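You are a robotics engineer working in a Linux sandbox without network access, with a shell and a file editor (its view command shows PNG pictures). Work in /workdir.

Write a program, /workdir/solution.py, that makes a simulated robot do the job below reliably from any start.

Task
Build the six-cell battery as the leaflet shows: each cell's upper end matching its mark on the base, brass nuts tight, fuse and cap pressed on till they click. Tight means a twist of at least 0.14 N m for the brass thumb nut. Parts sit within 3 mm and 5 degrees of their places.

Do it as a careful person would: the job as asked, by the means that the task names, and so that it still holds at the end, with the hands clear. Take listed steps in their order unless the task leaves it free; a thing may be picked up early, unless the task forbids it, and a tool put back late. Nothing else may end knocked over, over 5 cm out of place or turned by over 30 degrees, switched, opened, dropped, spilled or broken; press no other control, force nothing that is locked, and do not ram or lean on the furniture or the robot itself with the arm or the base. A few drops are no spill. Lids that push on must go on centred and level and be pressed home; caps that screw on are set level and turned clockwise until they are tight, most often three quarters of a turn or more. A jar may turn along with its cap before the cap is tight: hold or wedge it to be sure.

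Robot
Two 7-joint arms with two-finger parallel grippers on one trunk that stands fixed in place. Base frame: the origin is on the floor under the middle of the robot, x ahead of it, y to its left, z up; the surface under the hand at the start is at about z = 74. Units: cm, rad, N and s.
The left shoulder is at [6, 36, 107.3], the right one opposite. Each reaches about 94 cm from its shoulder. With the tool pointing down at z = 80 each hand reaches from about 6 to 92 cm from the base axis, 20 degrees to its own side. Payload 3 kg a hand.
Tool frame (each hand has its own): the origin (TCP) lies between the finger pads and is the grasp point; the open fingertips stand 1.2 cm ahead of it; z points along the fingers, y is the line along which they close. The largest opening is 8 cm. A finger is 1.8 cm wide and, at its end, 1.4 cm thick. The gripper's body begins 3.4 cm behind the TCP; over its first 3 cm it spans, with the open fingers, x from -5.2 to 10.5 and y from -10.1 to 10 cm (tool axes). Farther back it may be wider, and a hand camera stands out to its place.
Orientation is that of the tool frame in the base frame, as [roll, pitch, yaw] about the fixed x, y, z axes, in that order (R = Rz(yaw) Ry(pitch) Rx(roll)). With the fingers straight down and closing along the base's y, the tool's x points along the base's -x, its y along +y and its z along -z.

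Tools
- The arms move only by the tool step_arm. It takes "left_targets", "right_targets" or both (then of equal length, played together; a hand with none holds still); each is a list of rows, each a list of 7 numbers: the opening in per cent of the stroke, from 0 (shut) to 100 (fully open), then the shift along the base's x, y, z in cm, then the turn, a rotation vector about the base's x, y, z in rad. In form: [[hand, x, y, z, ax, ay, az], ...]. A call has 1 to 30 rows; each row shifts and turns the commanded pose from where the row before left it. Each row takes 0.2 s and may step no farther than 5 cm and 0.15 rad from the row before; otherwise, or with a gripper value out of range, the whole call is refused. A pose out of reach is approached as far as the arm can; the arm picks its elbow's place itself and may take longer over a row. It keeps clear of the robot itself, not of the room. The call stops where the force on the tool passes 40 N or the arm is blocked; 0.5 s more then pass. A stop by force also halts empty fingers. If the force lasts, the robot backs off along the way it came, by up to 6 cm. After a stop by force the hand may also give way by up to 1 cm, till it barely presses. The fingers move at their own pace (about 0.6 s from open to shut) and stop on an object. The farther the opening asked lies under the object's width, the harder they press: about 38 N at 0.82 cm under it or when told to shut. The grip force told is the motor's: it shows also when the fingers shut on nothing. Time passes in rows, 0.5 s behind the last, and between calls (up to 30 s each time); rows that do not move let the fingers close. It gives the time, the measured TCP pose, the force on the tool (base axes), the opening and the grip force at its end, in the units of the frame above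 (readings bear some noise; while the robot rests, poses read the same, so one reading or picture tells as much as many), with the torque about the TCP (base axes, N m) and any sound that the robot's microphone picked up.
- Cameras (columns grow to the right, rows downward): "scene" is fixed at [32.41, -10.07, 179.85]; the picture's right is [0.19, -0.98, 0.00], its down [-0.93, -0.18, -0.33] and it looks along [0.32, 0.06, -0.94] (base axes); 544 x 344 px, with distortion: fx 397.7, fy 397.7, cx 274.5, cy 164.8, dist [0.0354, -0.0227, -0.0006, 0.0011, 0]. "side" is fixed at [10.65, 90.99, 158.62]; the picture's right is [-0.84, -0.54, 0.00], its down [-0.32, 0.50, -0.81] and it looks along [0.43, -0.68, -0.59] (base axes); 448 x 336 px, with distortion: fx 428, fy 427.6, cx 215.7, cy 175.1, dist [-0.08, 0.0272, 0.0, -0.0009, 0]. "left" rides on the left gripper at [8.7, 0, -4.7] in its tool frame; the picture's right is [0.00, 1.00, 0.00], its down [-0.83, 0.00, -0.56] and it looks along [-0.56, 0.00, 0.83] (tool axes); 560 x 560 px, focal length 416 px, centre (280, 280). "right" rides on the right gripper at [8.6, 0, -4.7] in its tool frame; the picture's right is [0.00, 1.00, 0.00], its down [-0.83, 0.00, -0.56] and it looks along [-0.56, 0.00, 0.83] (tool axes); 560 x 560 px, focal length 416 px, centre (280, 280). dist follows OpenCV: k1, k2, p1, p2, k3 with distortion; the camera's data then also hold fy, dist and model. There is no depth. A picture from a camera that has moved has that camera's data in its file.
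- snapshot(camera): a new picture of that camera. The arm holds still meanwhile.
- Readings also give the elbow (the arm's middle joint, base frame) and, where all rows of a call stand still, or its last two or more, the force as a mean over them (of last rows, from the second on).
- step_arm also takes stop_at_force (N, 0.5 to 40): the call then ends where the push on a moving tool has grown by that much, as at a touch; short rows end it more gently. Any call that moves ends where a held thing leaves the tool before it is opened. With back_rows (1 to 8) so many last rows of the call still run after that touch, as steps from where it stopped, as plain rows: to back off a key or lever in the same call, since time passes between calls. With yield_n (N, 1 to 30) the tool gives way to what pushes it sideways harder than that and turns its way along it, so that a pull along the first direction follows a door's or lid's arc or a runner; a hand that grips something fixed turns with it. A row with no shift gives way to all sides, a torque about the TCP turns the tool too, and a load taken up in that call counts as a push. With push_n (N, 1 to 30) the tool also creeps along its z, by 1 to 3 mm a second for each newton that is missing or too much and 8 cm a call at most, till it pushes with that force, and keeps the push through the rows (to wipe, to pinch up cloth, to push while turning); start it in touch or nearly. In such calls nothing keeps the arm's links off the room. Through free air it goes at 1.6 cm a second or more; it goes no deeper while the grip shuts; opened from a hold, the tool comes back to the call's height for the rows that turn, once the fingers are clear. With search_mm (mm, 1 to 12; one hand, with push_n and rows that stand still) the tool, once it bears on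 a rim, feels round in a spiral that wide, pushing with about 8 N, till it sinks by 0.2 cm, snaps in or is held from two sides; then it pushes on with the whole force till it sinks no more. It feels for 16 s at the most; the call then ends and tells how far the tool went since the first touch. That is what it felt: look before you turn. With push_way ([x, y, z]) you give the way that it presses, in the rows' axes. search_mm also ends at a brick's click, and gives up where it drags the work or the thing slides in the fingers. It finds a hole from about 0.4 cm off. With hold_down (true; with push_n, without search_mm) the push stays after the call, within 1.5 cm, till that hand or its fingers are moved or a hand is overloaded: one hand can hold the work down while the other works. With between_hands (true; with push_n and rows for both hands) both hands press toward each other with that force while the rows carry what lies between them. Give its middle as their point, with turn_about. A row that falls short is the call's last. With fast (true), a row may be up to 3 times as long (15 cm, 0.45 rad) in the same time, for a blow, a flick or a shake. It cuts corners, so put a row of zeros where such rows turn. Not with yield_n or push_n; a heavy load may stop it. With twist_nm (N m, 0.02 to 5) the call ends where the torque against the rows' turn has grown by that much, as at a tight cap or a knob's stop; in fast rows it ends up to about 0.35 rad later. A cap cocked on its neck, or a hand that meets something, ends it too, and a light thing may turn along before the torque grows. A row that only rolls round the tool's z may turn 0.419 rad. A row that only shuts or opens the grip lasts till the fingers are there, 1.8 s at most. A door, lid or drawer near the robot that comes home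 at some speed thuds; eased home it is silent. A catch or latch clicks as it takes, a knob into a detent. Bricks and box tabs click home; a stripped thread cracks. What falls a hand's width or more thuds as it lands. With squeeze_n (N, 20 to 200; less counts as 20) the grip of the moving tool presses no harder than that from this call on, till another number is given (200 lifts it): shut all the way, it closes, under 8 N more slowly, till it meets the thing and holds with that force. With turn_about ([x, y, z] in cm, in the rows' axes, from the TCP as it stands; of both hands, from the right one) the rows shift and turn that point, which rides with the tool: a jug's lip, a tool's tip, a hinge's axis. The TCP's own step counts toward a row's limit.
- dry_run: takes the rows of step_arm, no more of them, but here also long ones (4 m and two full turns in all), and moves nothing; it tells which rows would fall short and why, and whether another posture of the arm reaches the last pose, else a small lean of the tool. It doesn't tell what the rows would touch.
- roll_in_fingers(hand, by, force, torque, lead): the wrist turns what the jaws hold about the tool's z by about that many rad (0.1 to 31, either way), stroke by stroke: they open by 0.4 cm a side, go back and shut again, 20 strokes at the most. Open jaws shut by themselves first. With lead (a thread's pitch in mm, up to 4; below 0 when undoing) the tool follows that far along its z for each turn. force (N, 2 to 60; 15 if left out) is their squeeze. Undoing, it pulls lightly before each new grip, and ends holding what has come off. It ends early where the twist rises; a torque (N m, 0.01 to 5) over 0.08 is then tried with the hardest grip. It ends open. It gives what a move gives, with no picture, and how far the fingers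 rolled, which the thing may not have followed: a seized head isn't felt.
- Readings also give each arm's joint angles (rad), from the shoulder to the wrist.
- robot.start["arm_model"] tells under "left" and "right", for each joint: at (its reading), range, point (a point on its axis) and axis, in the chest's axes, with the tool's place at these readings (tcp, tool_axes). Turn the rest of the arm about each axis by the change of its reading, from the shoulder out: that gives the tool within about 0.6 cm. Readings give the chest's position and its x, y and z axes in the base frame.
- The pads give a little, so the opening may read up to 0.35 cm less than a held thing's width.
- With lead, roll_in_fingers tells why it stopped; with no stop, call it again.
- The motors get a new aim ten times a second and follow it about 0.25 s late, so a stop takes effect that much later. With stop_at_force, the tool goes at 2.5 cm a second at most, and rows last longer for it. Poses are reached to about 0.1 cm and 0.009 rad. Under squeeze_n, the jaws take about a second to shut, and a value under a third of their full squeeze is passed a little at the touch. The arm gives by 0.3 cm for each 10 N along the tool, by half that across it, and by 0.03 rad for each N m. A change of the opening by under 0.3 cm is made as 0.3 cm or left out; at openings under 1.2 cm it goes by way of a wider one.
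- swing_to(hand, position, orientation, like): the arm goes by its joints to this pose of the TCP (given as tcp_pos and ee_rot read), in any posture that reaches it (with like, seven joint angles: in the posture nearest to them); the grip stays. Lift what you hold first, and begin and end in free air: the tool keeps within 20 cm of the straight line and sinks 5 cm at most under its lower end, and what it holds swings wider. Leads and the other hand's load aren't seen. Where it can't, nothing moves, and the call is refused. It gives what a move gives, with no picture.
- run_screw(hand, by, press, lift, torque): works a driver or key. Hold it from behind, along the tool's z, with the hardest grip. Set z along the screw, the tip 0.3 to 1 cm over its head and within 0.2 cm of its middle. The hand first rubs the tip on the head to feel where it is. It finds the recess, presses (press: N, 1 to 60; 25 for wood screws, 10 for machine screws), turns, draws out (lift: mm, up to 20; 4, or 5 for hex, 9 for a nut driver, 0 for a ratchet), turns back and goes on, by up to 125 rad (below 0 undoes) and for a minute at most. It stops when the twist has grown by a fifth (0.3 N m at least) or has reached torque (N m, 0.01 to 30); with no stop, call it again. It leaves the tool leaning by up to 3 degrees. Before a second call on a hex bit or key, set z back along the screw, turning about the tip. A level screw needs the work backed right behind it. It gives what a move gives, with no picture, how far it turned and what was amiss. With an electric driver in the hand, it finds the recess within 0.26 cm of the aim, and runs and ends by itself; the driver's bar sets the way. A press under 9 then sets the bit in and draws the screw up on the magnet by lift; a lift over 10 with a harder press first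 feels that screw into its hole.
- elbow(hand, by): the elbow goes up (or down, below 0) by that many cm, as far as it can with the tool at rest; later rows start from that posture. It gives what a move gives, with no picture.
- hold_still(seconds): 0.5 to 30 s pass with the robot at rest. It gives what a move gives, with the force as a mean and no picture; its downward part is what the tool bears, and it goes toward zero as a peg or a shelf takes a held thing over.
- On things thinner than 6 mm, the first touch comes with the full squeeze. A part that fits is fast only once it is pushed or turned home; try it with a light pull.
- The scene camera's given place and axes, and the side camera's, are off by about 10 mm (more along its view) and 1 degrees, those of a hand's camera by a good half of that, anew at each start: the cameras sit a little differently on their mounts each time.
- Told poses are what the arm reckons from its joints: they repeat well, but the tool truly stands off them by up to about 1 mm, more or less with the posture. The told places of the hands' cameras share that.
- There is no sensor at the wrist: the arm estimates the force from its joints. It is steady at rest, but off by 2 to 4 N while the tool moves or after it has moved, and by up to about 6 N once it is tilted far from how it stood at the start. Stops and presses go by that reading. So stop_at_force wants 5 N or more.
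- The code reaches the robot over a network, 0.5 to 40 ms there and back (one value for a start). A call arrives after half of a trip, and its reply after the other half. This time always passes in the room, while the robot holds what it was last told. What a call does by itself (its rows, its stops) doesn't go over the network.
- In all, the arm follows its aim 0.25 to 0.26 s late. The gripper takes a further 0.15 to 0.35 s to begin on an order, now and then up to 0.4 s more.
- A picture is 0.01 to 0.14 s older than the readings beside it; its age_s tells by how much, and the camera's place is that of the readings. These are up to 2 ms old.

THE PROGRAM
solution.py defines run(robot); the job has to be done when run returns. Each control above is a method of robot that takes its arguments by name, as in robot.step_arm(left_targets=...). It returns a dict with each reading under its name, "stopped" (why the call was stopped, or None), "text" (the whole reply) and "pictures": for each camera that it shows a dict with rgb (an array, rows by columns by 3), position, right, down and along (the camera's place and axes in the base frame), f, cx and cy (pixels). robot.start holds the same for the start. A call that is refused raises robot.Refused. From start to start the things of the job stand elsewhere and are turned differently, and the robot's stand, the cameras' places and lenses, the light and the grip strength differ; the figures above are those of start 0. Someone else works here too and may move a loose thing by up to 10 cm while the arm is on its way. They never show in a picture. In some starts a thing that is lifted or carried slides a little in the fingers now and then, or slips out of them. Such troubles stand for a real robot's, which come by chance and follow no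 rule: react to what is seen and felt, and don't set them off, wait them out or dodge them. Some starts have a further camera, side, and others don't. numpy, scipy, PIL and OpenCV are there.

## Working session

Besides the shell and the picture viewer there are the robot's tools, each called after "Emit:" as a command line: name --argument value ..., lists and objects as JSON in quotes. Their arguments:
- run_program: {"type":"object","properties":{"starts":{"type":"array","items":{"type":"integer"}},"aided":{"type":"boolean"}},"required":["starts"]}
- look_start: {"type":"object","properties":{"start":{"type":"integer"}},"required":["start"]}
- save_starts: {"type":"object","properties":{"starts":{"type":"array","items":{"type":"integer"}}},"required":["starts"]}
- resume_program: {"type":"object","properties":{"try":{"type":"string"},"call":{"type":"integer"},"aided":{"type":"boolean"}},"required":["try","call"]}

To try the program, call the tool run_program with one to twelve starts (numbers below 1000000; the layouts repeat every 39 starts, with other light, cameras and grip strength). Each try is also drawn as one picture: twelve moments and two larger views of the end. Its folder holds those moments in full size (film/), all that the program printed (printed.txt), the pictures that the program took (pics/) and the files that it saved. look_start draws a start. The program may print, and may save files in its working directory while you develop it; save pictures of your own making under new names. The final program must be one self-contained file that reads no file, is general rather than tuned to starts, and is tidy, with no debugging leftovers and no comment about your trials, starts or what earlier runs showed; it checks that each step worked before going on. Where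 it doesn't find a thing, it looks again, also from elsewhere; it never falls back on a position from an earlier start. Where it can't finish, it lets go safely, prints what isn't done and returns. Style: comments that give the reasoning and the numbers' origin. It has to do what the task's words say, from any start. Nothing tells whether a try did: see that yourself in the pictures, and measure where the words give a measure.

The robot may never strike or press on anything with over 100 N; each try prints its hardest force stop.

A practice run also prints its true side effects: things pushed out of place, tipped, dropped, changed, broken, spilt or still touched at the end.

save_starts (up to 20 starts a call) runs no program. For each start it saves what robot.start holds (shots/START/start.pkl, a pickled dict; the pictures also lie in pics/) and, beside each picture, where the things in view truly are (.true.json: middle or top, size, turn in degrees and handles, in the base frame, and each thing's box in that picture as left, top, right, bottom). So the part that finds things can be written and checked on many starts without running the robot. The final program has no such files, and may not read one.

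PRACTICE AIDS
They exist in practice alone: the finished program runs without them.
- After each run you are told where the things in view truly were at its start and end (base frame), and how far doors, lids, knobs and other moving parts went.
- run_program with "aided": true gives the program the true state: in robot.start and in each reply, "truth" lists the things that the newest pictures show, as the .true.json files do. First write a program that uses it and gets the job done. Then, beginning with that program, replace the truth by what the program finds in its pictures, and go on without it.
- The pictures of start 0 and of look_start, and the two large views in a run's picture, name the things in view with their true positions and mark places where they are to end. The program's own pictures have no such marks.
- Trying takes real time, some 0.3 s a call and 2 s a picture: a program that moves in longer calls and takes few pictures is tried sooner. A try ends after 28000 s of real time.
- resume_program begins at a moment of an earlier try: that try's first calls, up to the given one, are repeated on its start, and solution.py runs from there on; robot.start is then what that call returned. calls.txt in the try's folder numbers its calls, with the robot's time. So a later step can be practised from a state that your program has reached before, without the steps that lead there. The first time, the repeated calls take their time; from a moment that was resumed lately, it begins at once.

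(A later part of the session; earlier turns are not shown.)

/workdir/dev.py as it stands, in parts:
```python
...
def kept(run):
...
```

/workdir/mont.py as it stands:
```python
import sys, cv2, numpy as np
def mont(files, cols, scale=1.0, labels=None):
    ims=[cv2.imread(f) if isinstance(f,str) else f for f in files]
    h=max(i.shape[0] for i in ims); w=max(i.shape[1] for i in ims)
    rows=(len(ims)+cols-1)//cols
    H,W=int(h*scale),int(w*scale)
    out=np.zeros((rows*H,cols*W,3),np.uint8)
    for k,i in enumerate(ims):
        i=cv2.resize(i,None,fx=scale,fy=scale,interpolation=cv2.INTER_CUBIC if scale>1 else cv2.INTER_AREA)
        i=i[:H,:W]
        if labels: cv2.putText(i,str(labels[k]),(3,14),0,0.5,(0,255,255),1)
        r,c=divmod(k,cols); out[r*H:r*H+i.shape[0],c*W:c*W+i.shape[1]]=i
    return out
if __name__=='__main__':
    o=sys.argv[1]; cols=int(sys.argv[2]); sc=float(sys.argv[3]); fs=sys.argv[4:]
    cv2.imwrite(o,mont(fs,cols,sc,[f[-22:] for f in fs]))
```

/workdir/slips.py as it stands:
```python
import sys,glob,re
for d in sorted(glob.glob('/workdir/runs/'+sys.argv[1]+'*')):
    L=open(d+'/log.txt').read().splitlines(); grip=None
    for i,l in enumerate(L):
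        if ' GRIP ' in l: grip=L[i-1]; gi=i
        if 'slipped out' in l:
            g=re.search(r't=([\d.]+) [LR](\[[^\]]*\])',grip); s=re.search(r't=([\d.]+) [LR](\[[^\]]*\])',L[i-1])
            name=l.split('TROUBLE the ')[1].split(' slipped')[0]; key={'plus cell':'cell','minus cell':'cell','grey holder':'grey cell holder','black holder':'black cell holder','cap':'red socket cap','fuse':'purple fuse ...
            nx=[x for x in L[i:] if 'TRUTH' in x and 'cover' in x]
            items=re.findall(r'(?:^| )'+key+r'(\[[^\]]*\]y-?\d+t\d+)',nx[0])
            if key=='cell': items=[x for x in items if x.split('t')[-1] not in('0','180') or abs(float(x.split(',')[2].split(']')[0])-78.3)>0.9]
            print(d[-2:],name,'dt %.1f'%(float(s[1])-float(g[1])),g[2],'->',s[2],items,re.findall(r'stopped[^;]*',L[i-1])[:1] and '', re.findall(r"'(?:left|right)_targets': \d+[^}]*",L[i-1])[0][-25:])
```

```bash
cd /workdir && cat exp/flip.py && cat tmp/g4.py && cat dev.py | head -80 && cat tlying2.py | head -40 && cat tmp/sub.py && ls runs | tail -16
```

```text
def hand_over(job, arm, held):
    """held: part pose in the other tool."""
    other, part = arm.other, arm.load
    rel = arm.held @ inverse(held)     # other tool in this tool's frame
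    angle = np.arccos(np.clip(rel[2, 2], -1, 1))
    opts = []
    for yaw in (0, np.pi):
        a = pose((0, 0, 0), tool_axes(yaw, lean_toward(-arm.sign * np.pi / 2, angle / 2)))
        a = shifted(a, np.array((48, 0, 100)) - apply(a @ arm.held, part.kind.middle))
        b = a @ rel
        log('OPT', yaw, a[:3, 3], a[:3, 2], b[:3, 3], b[:3, 2], arm.wrist_turn(a) / DEG, other.wrist_turn(b) / DEG, arm.reaches(a))
        opts.append((lean_of(b) + 0.1 * yaw, a, b))
    _, a, b = min(opts, key=lambda o: o[0])
    arm.move(at_height(arm.aim, 100), a)
    other.opening = 4.6
    other.move(b @ pose((0, 0, -9)))
    v = other.look()
    where, score = confirm(part.kind, [v], arm.pose @ arm.held, [0.2] * 3 + [0.02] * 3, (0.3, 0.15, 0.07))
    log('HANDOVER', score, difference(arm.pose @ arm.held, where))
    job.rig.robot.snapshot(camera='scene')
    ok = other.move(b, pace=0.6, stop_at_force=7)
    log('THERE', ok, difference(b, other.pose))
    w = other.grip(0)
    other.load, other.held, arm.load = part, held, None
    job.rig.robot.snapshot(camera='scene')
    arm.grip(arm.width + 1.3)
    arm.move(arm.aim @ pose((0, 0, -9)), pace=1.5)
    arm.move(arm.home)
    arm.swing(arm.home)
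    other.move(pose(other.aim[:3, 3], tool_axes(yaw_and_lean(other.aim[:3, :3])[0])))
    other.look()
    truth(job, 'all')

def run(robot):
    robot = prepare(robot)
    job = Job(robot)
    job.survey()
    for kind in (COVER, LINK, GREY, BLACK):
      try:
        part = [p for p in job.bench.loose if p.kind is kind][0]
        for _ in range(2):
            pick = job.bench.any_pick(part, job.bench.relief(part))
            if part.inspected: job.take(*pick[1:])
            else: job.inspect(*pick[1:])
        arm = pick[1]
        x = inverse(arm.held)[0, 3]
        mine = inverse(arm.held)
        th = kind.shape[0].high
        tool = pose((-np.sign(x) * 4.5, 0, th / 2 - 1.0), np.diag([np.sign(mine[0, 0]), np.sign(mine[0, 0]), 1.0]))
        hand_over(job, arm, inverse(tool))
        other = arm.other
        lie = kind.lie(pose(axes=turn(np.pi * EX)))
        spot = job.bench.best_spot(other, part, lie, inverse(other.held @ inverse(lie)), 4.5, lambda l: 0.02 * distance(l.middle[:2], (56, 0)), lambda l: 0)
        job.go(other, spot[1])
        other.move(shifted(spot[1], 0.05 * EZ), pace=0.5, stop_at_force=6)
        part.pose = other.pose @ other.held
        job.bench.loose.append(part)
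        job.let_go(other)
        job.views_from(other, other.aim @ pose((0, 0, -6)), 4)
        truth(job, 'all')
      except Trouble as t:
        log('TROUBLE', t)
    for a in job.arms: a.park()
    job.survey()
    checkpoint(job)
from dev import *
import re
MARK={LINK:[outline(3.8, 1.2, 0.45, (x, 0)) for x in (-4.8, 0, 4.8)], GREY:[circle(1.58, (x, 0)) for x in CELL_X], COVER:[outline(3.4,0.3,0,(-0.9,0),spacing=0.08)]}
def marked(kind, views, where, d=0.14):
    points, normals = (np.vstack(c) for c in zip(*MARK[kind]))
    ch=[]
    for view in views:
        sides=[apply(where, np.c_[points + s * normals, np.full(len(points), kind.shape[0].high)]) for s in (-d, d)]
        a,b=(view.colours(view.project(p)[None])[0] for p in sides)
        ch.append(np.abs(np.log((a+0.05)/(b+0.05))).max(1)[view.sees(sides[0])&view.sees(sides[1])])
    ch=np.concatenate(ch)
    return len(ch)/len(points), [round(float(np.mean(ch>t)),2) for t in (0.1,0.15,0.25)]
names={k.name:k for k in MARK}
out=[]
for d in sorted(glob.glob('runs/04[03]*')+glob.glob('runs/039*')):
    run=os.path.basename(d); hits=pics_before(run,'INSPECT (cover|link|grey)'); 
    if not hits: continue
    V=kept(run)
    for k,l in hits:
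        m=re.search(r'INSPECT ([a-z ]+) ([\d.]+) \[([^\]]*)\] (\d+)',l); kind=names[m[1]]; p=np.array(m[3].split(),float)
        vs=V[k-1:k+1]; t=vs[1].tool; yaw=np.arctan2(t[1,1],t[0,1])+np.pi/2
        w,s=match(kind,vs,level(p,yaw),0.6)
        out.append((kind.name,*marked(kind,vs,w)[::-1],round(s,2),run,k))
    del V
for n in names:
    o=sorted([x for x in out if x[0]==n],key=lambda x:x[1][1]); print(n,len(o),'median',o[len(o)//2][1], 'min seen',min(x[2] for x in o))
    for x in o[:5]: print('  ',x[1:])
V=kept('044_start132')
for kind,ks,p in ((COVER,(38,39),(50.1,2.1,74)),(LINK,(46,47),(40,10.1,74)),(GREY,(54,55),(42.1,-9.8,74))):
    vs=[V[k] for k in ks]; t=vs[1].tool; yaw=np.arctan2(t[1,1],t[0,1])+np.pi/2
    w,s=match(kind,vs,level(p,yaw),0.6); print('flipped',kind.name,round(s,2),marked(kind,vs,w),w[:3,3],tilt_of(w)/DEG)
import glob,pickle,json,sys,os
exec("".join(open(f).read() for f in sorted(glob.glob("/workdir/src/[a-y]_*.py"))))
QUICK=False
def log(*a): pass
from mont import mont
np.set_printoptions(precision=3,suppress=True,linewidth=160)
def draw(view,shape,where,scale=2,reach=None,crop=True,hidden=(),img=None):
    im=cv2.resize(view.rgb[:,:,::-1],None,fx=scale,fy=scale,interpolation=cv2.INTER_CUBIC) if img is None else img
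    f=find_edges(view,shape,where,reach or 0.05,hidden)
    px=view.project(apply(where,f[:,:3]))
    for p,r in zip(px,f):
        ok=r[7]>0.25 and abs(r[8])<1
        cv2.circle(im,tuple(np.round(((p+0.5)*scale-0.5)*16).astype(int)),12,(0,255,0) if ok else (255,0,255),-1,cv2.LINE_AA,4)
    if crop and len(px):
        lo=np.maximum((px.min(0)-15)*scale,0).astype(int); hi=((px.max(0)+15)*scale).astype(int)
        im=im[lo[1]:hi[1],lo[0]:hi[0]]
    return im
def rectify(view,where,z,xr,yr,res=0.01):
    xs=np.arange(xr[0],xr[1],res); ys=np.arange(yr[1],yr[0],-res)
    X,Y=np.meshgrid(xs,ys); P=np.stack([X,Y,0*X+z],-1)
    px=view.project(apply(where,P)).astype(np.float32)
    return cv2.remap(view.rgb[:,:,::-1].copy(),px,None,cv2.INTER_CUBIC)
def grid(im,xr,yr,res,step=1.0):
    im=im.copy()
    for x in np.arange(np.ceil(xr[0]/step)*step,xr[1],step):
        c=int(round((x-xr[0])/res)); im[::4,min(c,im.shape[1]-1)]=(255,255,0); cv2.putText(im,f'{x:g}',(c+2,10),0,0.35,(255,255,0),1)
    for y in np.arange(np.ceil(yr[0]/step)*step,yr[1],step):
        r=int(round((yr[1]-y)/res)); im[min(r,im.shape[0]-1),::4]=(255,255,0); cv2.putText(im,f'{y:g}',(2,r-2),0,0.35,(255,255,0),1)
    return im
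def loadpic(path):
    d=json.load(open(path+'.json')); d['rgb']=cv2.imread(path+'.png')[:,:,::-1].copy(); return d
def tune(make,par,views,guess,spread,rng=0.12,rounds=2,keys=None,hidden=()):
    par=dict(par); w,q=fit(make(**par),views,guess,spread,hidden_by=hidden)
    for it in range(rounds):
        for k in keys or par:
            vals=par[k]+np.linspace(-rng,rng,13)/(1+it); cs=[]
            for v in vals:
                if v<0 and k.startswith('r'): cs.append(9); continue
                sh=make(**{**par,k:v})
                w2,_=fit(sh,views,w,spread,(0.08,),hidden_by=hidden)
                f=np.vstack([find_edges(V,sh,w2,0.05,hidden) for V in views])
                cs.append(np.sum(f[:,7]*np.minimum(np.abs(f[:,8]),1.5))/f[:,7].sum())
            par[k]=float(vals[np.argmin(cs)])
            w,q=fit(make(**par),views,w,spread,(0.1,0.05),hidden_by=hidden)
    print({k:round(v,3) for k,v in par.items()},'q',round(q,2),'cost',round(min(cs),3),w[:3,3],rotvec_of(w[:3,:3])/DEG)
    return par,w
def kept(run):
    d=sorted(glob.glob(f'/workdir/runs/{run}*'))[0]
    K=pickle.load(open(d+'/kept.pkl','rb'))
    fs=sorted([f for f in glob.glob(d+'/pics/*_left.png')+glob.glob(d+'/pics/*_right.png')],key=lambda f:int(os.path.basename(f).split('_')[0]))
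    fs=fs[-len(K):]; V=[]; cams={'left':Camera(),'right':Camera()}
    for k,f in zip(K,fs):
        p=dict(k['pic'],rgb=cv2.imread(f)[:,:,::-1].copy())
        cams[k['side']].mount=k['mount']; cams[k['side']].seat=k.get('seat',CAMERA); cams[k['side']].white=k.get('white',cams[k['side']].white)
        v=View(p,cams[k['side']],finger_solids(k['tool'],k['width'])); v.side=k['side']; v.width=k['width']; v.file=f; V.append(v)
    return V
def loglines(run): return open(sorted(glob.glob(f'/workdir/runs/{run}*'))[0]+'/log.txt').read().splitlines()
def pics_between(run,t0,t1):
    return [int(l.split()[2]) for l in loglines(run) if len(l.split())>2 and l.split()[1]=='picture' and t0<float(l.split()[0])<t1]
def pics_before(run,pattern):
    import re
    out=[];last=None
    for l in loglines(run):
        w=l.split()
        if len(w)>2 and w[1]=='picture': last=int(w[2])
        elif re.search(pattern,l): out.append((last,l))
    return out
from dev import *
import time
src=open('tplan.py').read(); exec(src[src.index('class FakeRobot'):src.index('def room_of')])
def bench_of(run,n):
    d=sorted(glob.glob(f'/workdir/runs/{run}*'))[0]
    s=pickle.load(open(f'{d}/state{n}.pkl','rb')); arms=fake_arms(); b=Bench(arms)
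    b.battery,b.loose=_unpack(s['battery']),[_unpack(t) for t in s['loose']]
    b.room=Room.__new__(Room); b.room.__dict__=pickle.load(open(f"{d}/{s['room']}",'rb'))['room']; return b
exec(open('src/_dbg.py').read().replace("def log(*a):","def log_(*a):"))
if __name__=='__main__':
  for run,mid,ax in (('035_start57',[70.47,-37.45,75.05],[-.921,.39,0]),('035_start61',[78.77,-33.25,75.05],[.871,-.492,0])):
    n=[l.split()[2] for l in loglines(run) if 'STATE' in l][-1]; b=bench_of(run,n)
    lie=PLUS.lie(pose(axes=turn(np.pi/2*EY)))
    p=Part(PLUS,level((*mid[:2],74),np.arctan2(ax[1],ax[0]))@lie); b.loose.append(p); print(p.middle,p.pose[:3,2])
    t=time.time(); K=b.picks(p,b.relief(p),False); print([(round(c,1),a.side,round(lean_of(g.tool)/DEG),round(lean_of(inverse(g.held))/DEG),g.width.round(1)) for c,a,g in K[:8]],time.time()-t)
    c,a,g=b.next_pick(STEPS[4],[p]); print(c,g.part.kind.name)
    for lie,tool in restings(PLUS,g.held,3.3): print(tilt_of(lie)/DEG,lean_of(tool)/DEG,tool[:3,3],apply(tool,HAND)[:,2].min(), tilt_of(tool@g.held)/DEG)
    a.load,a.held=p,g.held; b.loose.remove(p); a.rig.readings={a.side+'_width':2.05}; t=time.time()
    s=b.staging_spot(a,STEPS[4]); print(s[0],s[1][:3,3],s[1][:3,2],a.wrist(s[1]),time.time()-t)
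  for kind in (NUT,CAP,FUSE):
    for r in (np.pi/2*EX,np.pi/2*EY,np.pi*EX):
        p=Part(kind,level((55,0,74),0.3)@kind.lie(pose(axes=turn(r)))); g=min(grasps(p,False),key=lambda g:g.cost)
        print(kind.name,r,round(g.cost,1),round(lean_of(g.tool)/DEG),round(g.width,1),[(round(tilt_of(l)/DEG),round(lean_of(t)/DEG),round(tilt_of(t@g.held)/DEG)) for l,t in restings(kind,g.held,g.opening)])
  for kind in KIT:
    for pitch in (0,23,-39):
        g=Grasp(Part(kind,pose(74*EZ)),HOLDS[kind][0],pitch*DEG,np.zeros(2))
        print(kind.name,pitch,[(round(tilt_of(l)/DEG),round(lean_of(t)/DEG),round(tilt_of(t@g.held)/DEG)) for l,t in restings(kind,g.held,g.opening)],end='; ')
    print()
unpack=_unpack
def state_after(run,k):
    hit=False
    for l in loglines(run):
        w=l.split()
        if len(w)>2 and w[1]=='picture' and int(w[2])==k: hit=True
        if len(w)>2 and w[1]=='STATE' and hit: return w[2]
def state_before(run,k):
    last=None
    for l in loglines(run):
        w=l.split()
        if len(w)>2 and w[1]=='STATE': last=w[2]
def sub(f, a, b, n=1):
    f='/workdir/src/'+f; s=open(f).read(); assert s.count(a)>=1, (f,a); assert n!=1 or s.count(a)==1,(f,a,s.count(a)); open(f,'w').write(s.replace(a,b))
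def between(f, a, b, new):
    f='/workdir/src/'+f; s=open(f).read(); i=s.index(a); j=s.index(b,i) if b else len(s); open(f,'w').write(s[:i]+new+s[j:])
041_start43
042_start116
042_start43
043_start121
043_start122
043_start125
043_start127
043_start129
043_start131
043_start132
043_start133
043_start136
043_start138
043_start139
043_start155
044_start132
```

```bash
cd /workdir && cp -r src old/src_ctx9 && cat > tmp/h1.py <<'EOF'
from dev import *
V=kept('044_start132')
ims=[V[k].rgb[:,:,::-1] for k in (38,46,54,55)]
cv2.imwrite('pics/a.png',np.vstack([np.hstack(ims[:2]),np.hstack(ims[2:])]))
EOF
export PYTHONPATH=$PYTHONPATH:/workdir; python3 tmp/h1.py
```

```text
(no output)
```

View /workdir/pics/a.png

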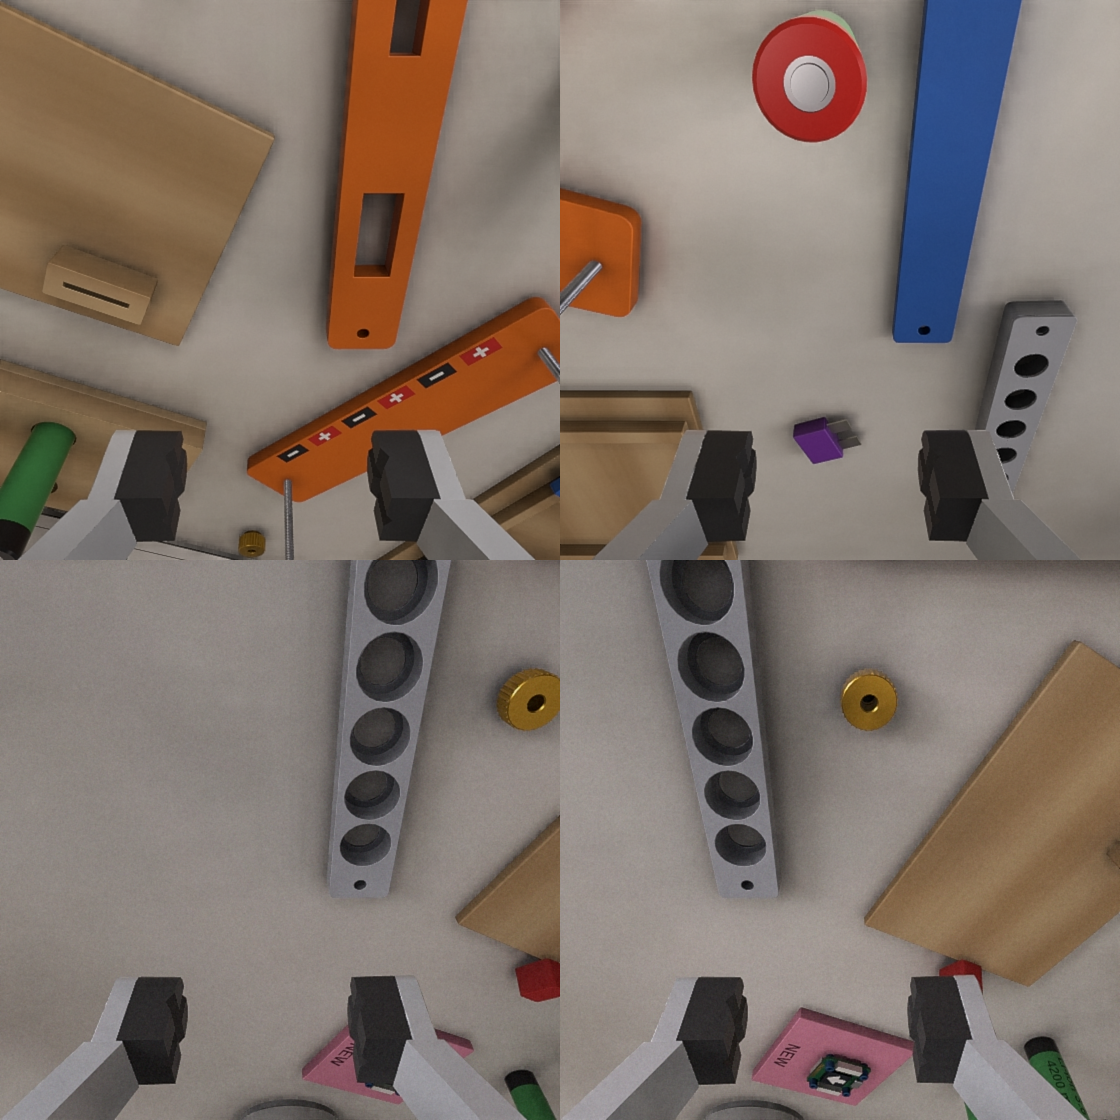

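```bash
cd /workdir && export PYTHONPATH=$PYTHONPATH:/workdir; cat tmp/slips.py; python3 tmp/slips.py 30 | cut -c1-200 | tail -70
```

```text
import glob,re,sys,numpy as np
W={'base':'base','link strip':'link','black holder':'black cell','grey holder':'grey cell','contact board':'contact','cover':'cover','plus cell':'cell','minus cell':'cell','nut':'nut','fuse':'fuse','cap':'cap'}
for d in sorted(glob.glob('/workdir/runs/0*')):
    n=int(d.split('/')[-1][:3])
    if n<int(sys.argv[1]): continue
    try: L=open(d+'/log.txt').read().splitlines()
    except: continue
    for i,l in enumerate(L):
        m=re.search(r'TROUBLE the (.*) (slipped|could not be made)',l)
        if not m: continue
        tags=[x.split()[1] for x in L[max(i-40,0):i] if len(x.split())>1 and x.split()[1].isupper() and x.split()[1]!='DRY']
        tags=tags[::-1]; tags=tags[:tags.index('GRIP')+1] if 'GRIP' in tags else tags[:8]
        last=[x for x in L[:i] if '+' in x and ' t=' in x][-1]; pos=re.search(r' [LR]\[([^\]]*)\]',last)[1]
        T=re.findall(r'([a-z][a-z ]*)\[([^\]]*)\]y(-?\d+)t(\w+)',L[i+1])
        base=[t for t in T if t[0].strip()=='base']; b=np.array(eval(base[0][1])) if base else np.zeros(3)
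        c=[(t[1],t[3]) for t in T if t[0].strip().startswith(W[m[1]]) or t[0].strip().endswith(W[m[1]]) and W[m[1]]!='cell']
        if W[m[1]] in('cell','nut'): c=[x for x in c if x[1] not in ('0','180') or eval(x[0])[2] not in (77.5,78.1,79.1,85.0)]
        p=np.array(eval(pos))
        print(d.split('/')[-1].replace('_start',':'),m[1],m[2][:4],''.join(t[0] for t in tags[::-1]),'tcp-base',(p-b).round(0),[( (np.array(eval(x[0]))-b*(1,1,0)).round(1).tolist(),x[1]) for x in c])
034:36 fuse coul IPLHHLAH tcp-base [ 3. -1.  7.] [([2.5, -2.1, 85.3], '0')]
035:56 link strip slip G tcp-base [-10.  51.  -0.] [([-10.3, 47.1, 74.3], '0')]
035:57 link strip slip G tcp-base [ 2. 30.  1.] [([2.2, 25.6, 75.7], '0')]
035:57 plus cell slip G tcp-base [ 16. -31.   4.] [([11.2, -29.4, 75.4], '84')]
035:61 plus cell slip GHSP tcp-base [ 11. -32.  11.] [([18.7, -37.3, 75.2], '91')]
036:55 plus cell slip G tcp-base [-32. -16.   5.] [([-32.4, -16.2, 77.7], '4')]
036:56 plus cell slip GHSP tcp-base [ 8. 22. 11.] [([13.3, 24.1, 75.1], '90')]
036:56 minus cell slip G tcp-base [14. 14.  5.] []
036:56 grey holder slip G tcp-base [-13.  32.  -0.] [([-9.7, 30.8, 74.6], '0')]
036:57 minus cell slip GHSP tcp-base [ 11. -18.  11.] [([19.7, -22.8, 76.9], '90')]
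036:57 cap coul IPLHHLAH tcp-base [-4.  2.  7.] [([-3.5, 1.9, 85.0], '1')]
036:57 cap coul FPLHHLAH tcp-base [-4.  2.  7.] [([-3.8, 1.3, 84.9], '0')]
036:59 contact board slip GHSP tcp-base [14. 18.  8.] [([18.5, 24.9, 76.2], '3')]
036:59 nut slip GHSP tcp-base [  6. -21.   2.] [([12.7, 5.0, 74.6], '0'), ([5.9, -22.1, 74.6], '0')]
036:61 black holder slip GHSP tcp-base [ 6. 20.  8.] [([8.1, 20.2, 75.8], '4')]
036:64 grey holder coul GH tcp-base [-22.  25.   0.] [([-19.9, 28.4, 78.5], '15')]
036:64 cap slip GHSP tcp-base [ 15. -16.  13.] [([29.8, -35.0, 74.9], '85')]
036:65 plus cell slip G tcp-base [ 9. -8.  5.] [([7.4, -6.8, 77.7], '28')]
036:67 link strip slip GHSP tcp-base [-8.  4.  9.] [([-12.0, 3.5, 74.3], '0')]
036:67 black holder slip G tcp-base [ 6. 26.  1.] [([6.3, 22.5, 76.0], '0')]
036:67 black holder slip GHSP tcp-base [ 6. 19.  8.] [([6.4, 21.6, 76.0], '0')]
036:67 plus cell slip GHSP tcp-base [ 6.  5. 15.] [([5.9, 5.8, 75.1], '90')]
037:58 nut slip G tcp-base [21.  2. -0.] [([23.9, 3.8, 74.6], '180'), ([-14.6, -18.9, 74.6], '0')]
037:58 cap slip G tcp-base [-5. -8. -1.] [([-5.1, -7.5, 74.8], '180')]
037:59 nut slip G tcp-base [  6. -24.  -0.] [([12.7, 5.0, 74.6], '0'), ([4.6, -19.6, 74.6], '180')]
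038:39 plus cell slip GHSP tcp-base [-6.  6. 15.] [([-13.5, 1.7, 75.8], '101')]
038:40 plus cell slip GHSP tcp-base [14. -5. 12.] [([13.2, -6.6, 75.4], '96')]
038:40 plus cell coul GHSPLHHLAH tcp-base [-3. -0.  3.] [([-1.2, -0.2, 79.1], '179'), ([-3.4, -0.4, 79.2], '4')]
038:40 plus cell coul IPLHHLAH tcp-base [-3. -0.  3.] [([-1.2, -0.1, 79.1], '179'), ([-3.4, -0.4, 79.2], '4')]
038:40 minus cell slip GHSP tcp-base [ 1. -7. 15.] [([13.5, -1.4, 75.1], '90')]
038:40 minus cell coul GHSPLHHLAH tcp-base [-6. -1.  3.] [([-5.8, -0.7, 79.1], '177')]
038:40 nut slip GHSP tcp-base [22.  2.  2.] [([22.3, 2.1, 74.6], '0'), ([-8.1, -0.9, 84.8], '0')]
039:78 plus cell slip GHSP tcp-base [ 12. -28.  12.] [([5.8, -29.5, 75.1], '91')]
039:78 minus cell slip G tcp-base [ 17. -16.   5.] []
039:78 contact board slip G tcp-base [-12.  -6.  -0.] [([-15.0, -7.5, 75.0], '0')]
039:78 contact board slip G tcp-base [-12.  -6.  -0.] [([-14.6, -7.7, 75.0], '0')]
039:84 plus cell coul GHSPLHHLAH tcp-base [-1.  2.  3.] [([-0.7, 1.2, 79.2], '3')]
039:89 plus cell slip G tcp-base [ 53. -40.   5.] [([34.0, -33.7, 74.9], '0')]
039:89 minus cell slip G tcp-base [ 31. -34.   5.] []
039:91 base slip G tcp-base [ 0.  7. 13.] [([0.0, 0.0, 79.4], '0')]
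039:96 plus cell slip G tcp-base [20.  0.  5.] [([20.0, 0.2, 77.6], '2')]
039:98 plus cell slip G tcp-base [-14.   1.   5.] []
039:98 plus cell slip G tcp-base [-10.  -9.   4.] []
039:98 nut slip GHSP tcp-base [-15.  -6.  -0.] [([-19.2, -6.8, 74.6], '180')]
040:78 minus cell slip G tcp-base [ 46. -13.   5.] []
040:78 nut slip GHSP tcp-base [12. -6.  7.] [([12.8, -7.8, 74.7], '5')]
040:78 fuse coul GHSPSH tcp-base [33.  4.  6.] [([34.1, 4.3, 74.4], '90')]
040:78 fuse slip GHSPSHTTS tcp-base [33.  4. 21.] [([34.1, 4.3, 74.4], '90')]
040:81 minus cell slip G tcp-base [ 30. -38.   5.] []
040:85 minus cell coul GH tcp-base [ 23. -16.   5.] [([20.2, -20.4, 74.9], '0')]
040:85 minus cell slip GHTTS tcp-base [ 23. -16.   6.] [([20.2, -20.4, 74.9], '0')]
040:85 cover coul GH tcp-base [ 3. 27.  1.] [([3.1, 23.4, 75.9], '0')]
040:85 cover slip GHTTS tcp-base [ 3. 27.  2.] [([3.1, 23.4, 75.9], '0')]
043:125 plus cell slip G tcp-base [-21. -17.   5.] []
043:127 cover slip GHSP tcp-base [-16.  20.   6.] [([-16.8, 24.8, 74.5], '180')]
043:127 nut slip GHSP tcp-base [ 18. -29.   7.] [([11.2, -29.9, 74.6], '0')]
043:127 fuse slip GHSP tcp-base [-8.  2.  6.] [([-8.4, -0.7, 74.4], '90')]
043:129 nut slip GHSP tcp-base [-14. -12.   3.] [([-11.8, -0.9, 74.6], '0'), ([-15.2, -12.6, 74.6], '0')]
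043:129 nut slip GHSP tcp-base [-10.   2.   2.] [([-10.7, 1.0, 74.6], '0')]
043:129 nut slip LHHLAHIS tcp-base [-12. -15.   7.] [([-11.1, -13.1, 74.6], '0')]
043:129 cap slip GHSP tcp-base [ 7.  3. 11.] [([6.4, 4.0, 75.4], '49')]
043:131 link strip slip GHSP tcp-base [-4. 24.  6.] [([-3.4, 20.0, 75.7], '0')]
043:131 nut slip GHSP tcp-base [ 14. -17.   6.] [([24.9, -25.8, 75.0], '85')]
043:133 grey holder slip GHSP tcp-base [-15.  12.   9.] [([-18.3, 12.9, 74.9], '13')]
043:136 plus cell slip GHSPS tcp-base [-7. -8. 14.] [([4.0, -1.6, 79.5], '16')]
043:139 plus cell slip G tcp-base [17.  7.  5.] []
043:139 plus cell slip G tcp-base [17.  7.  5.] []
```

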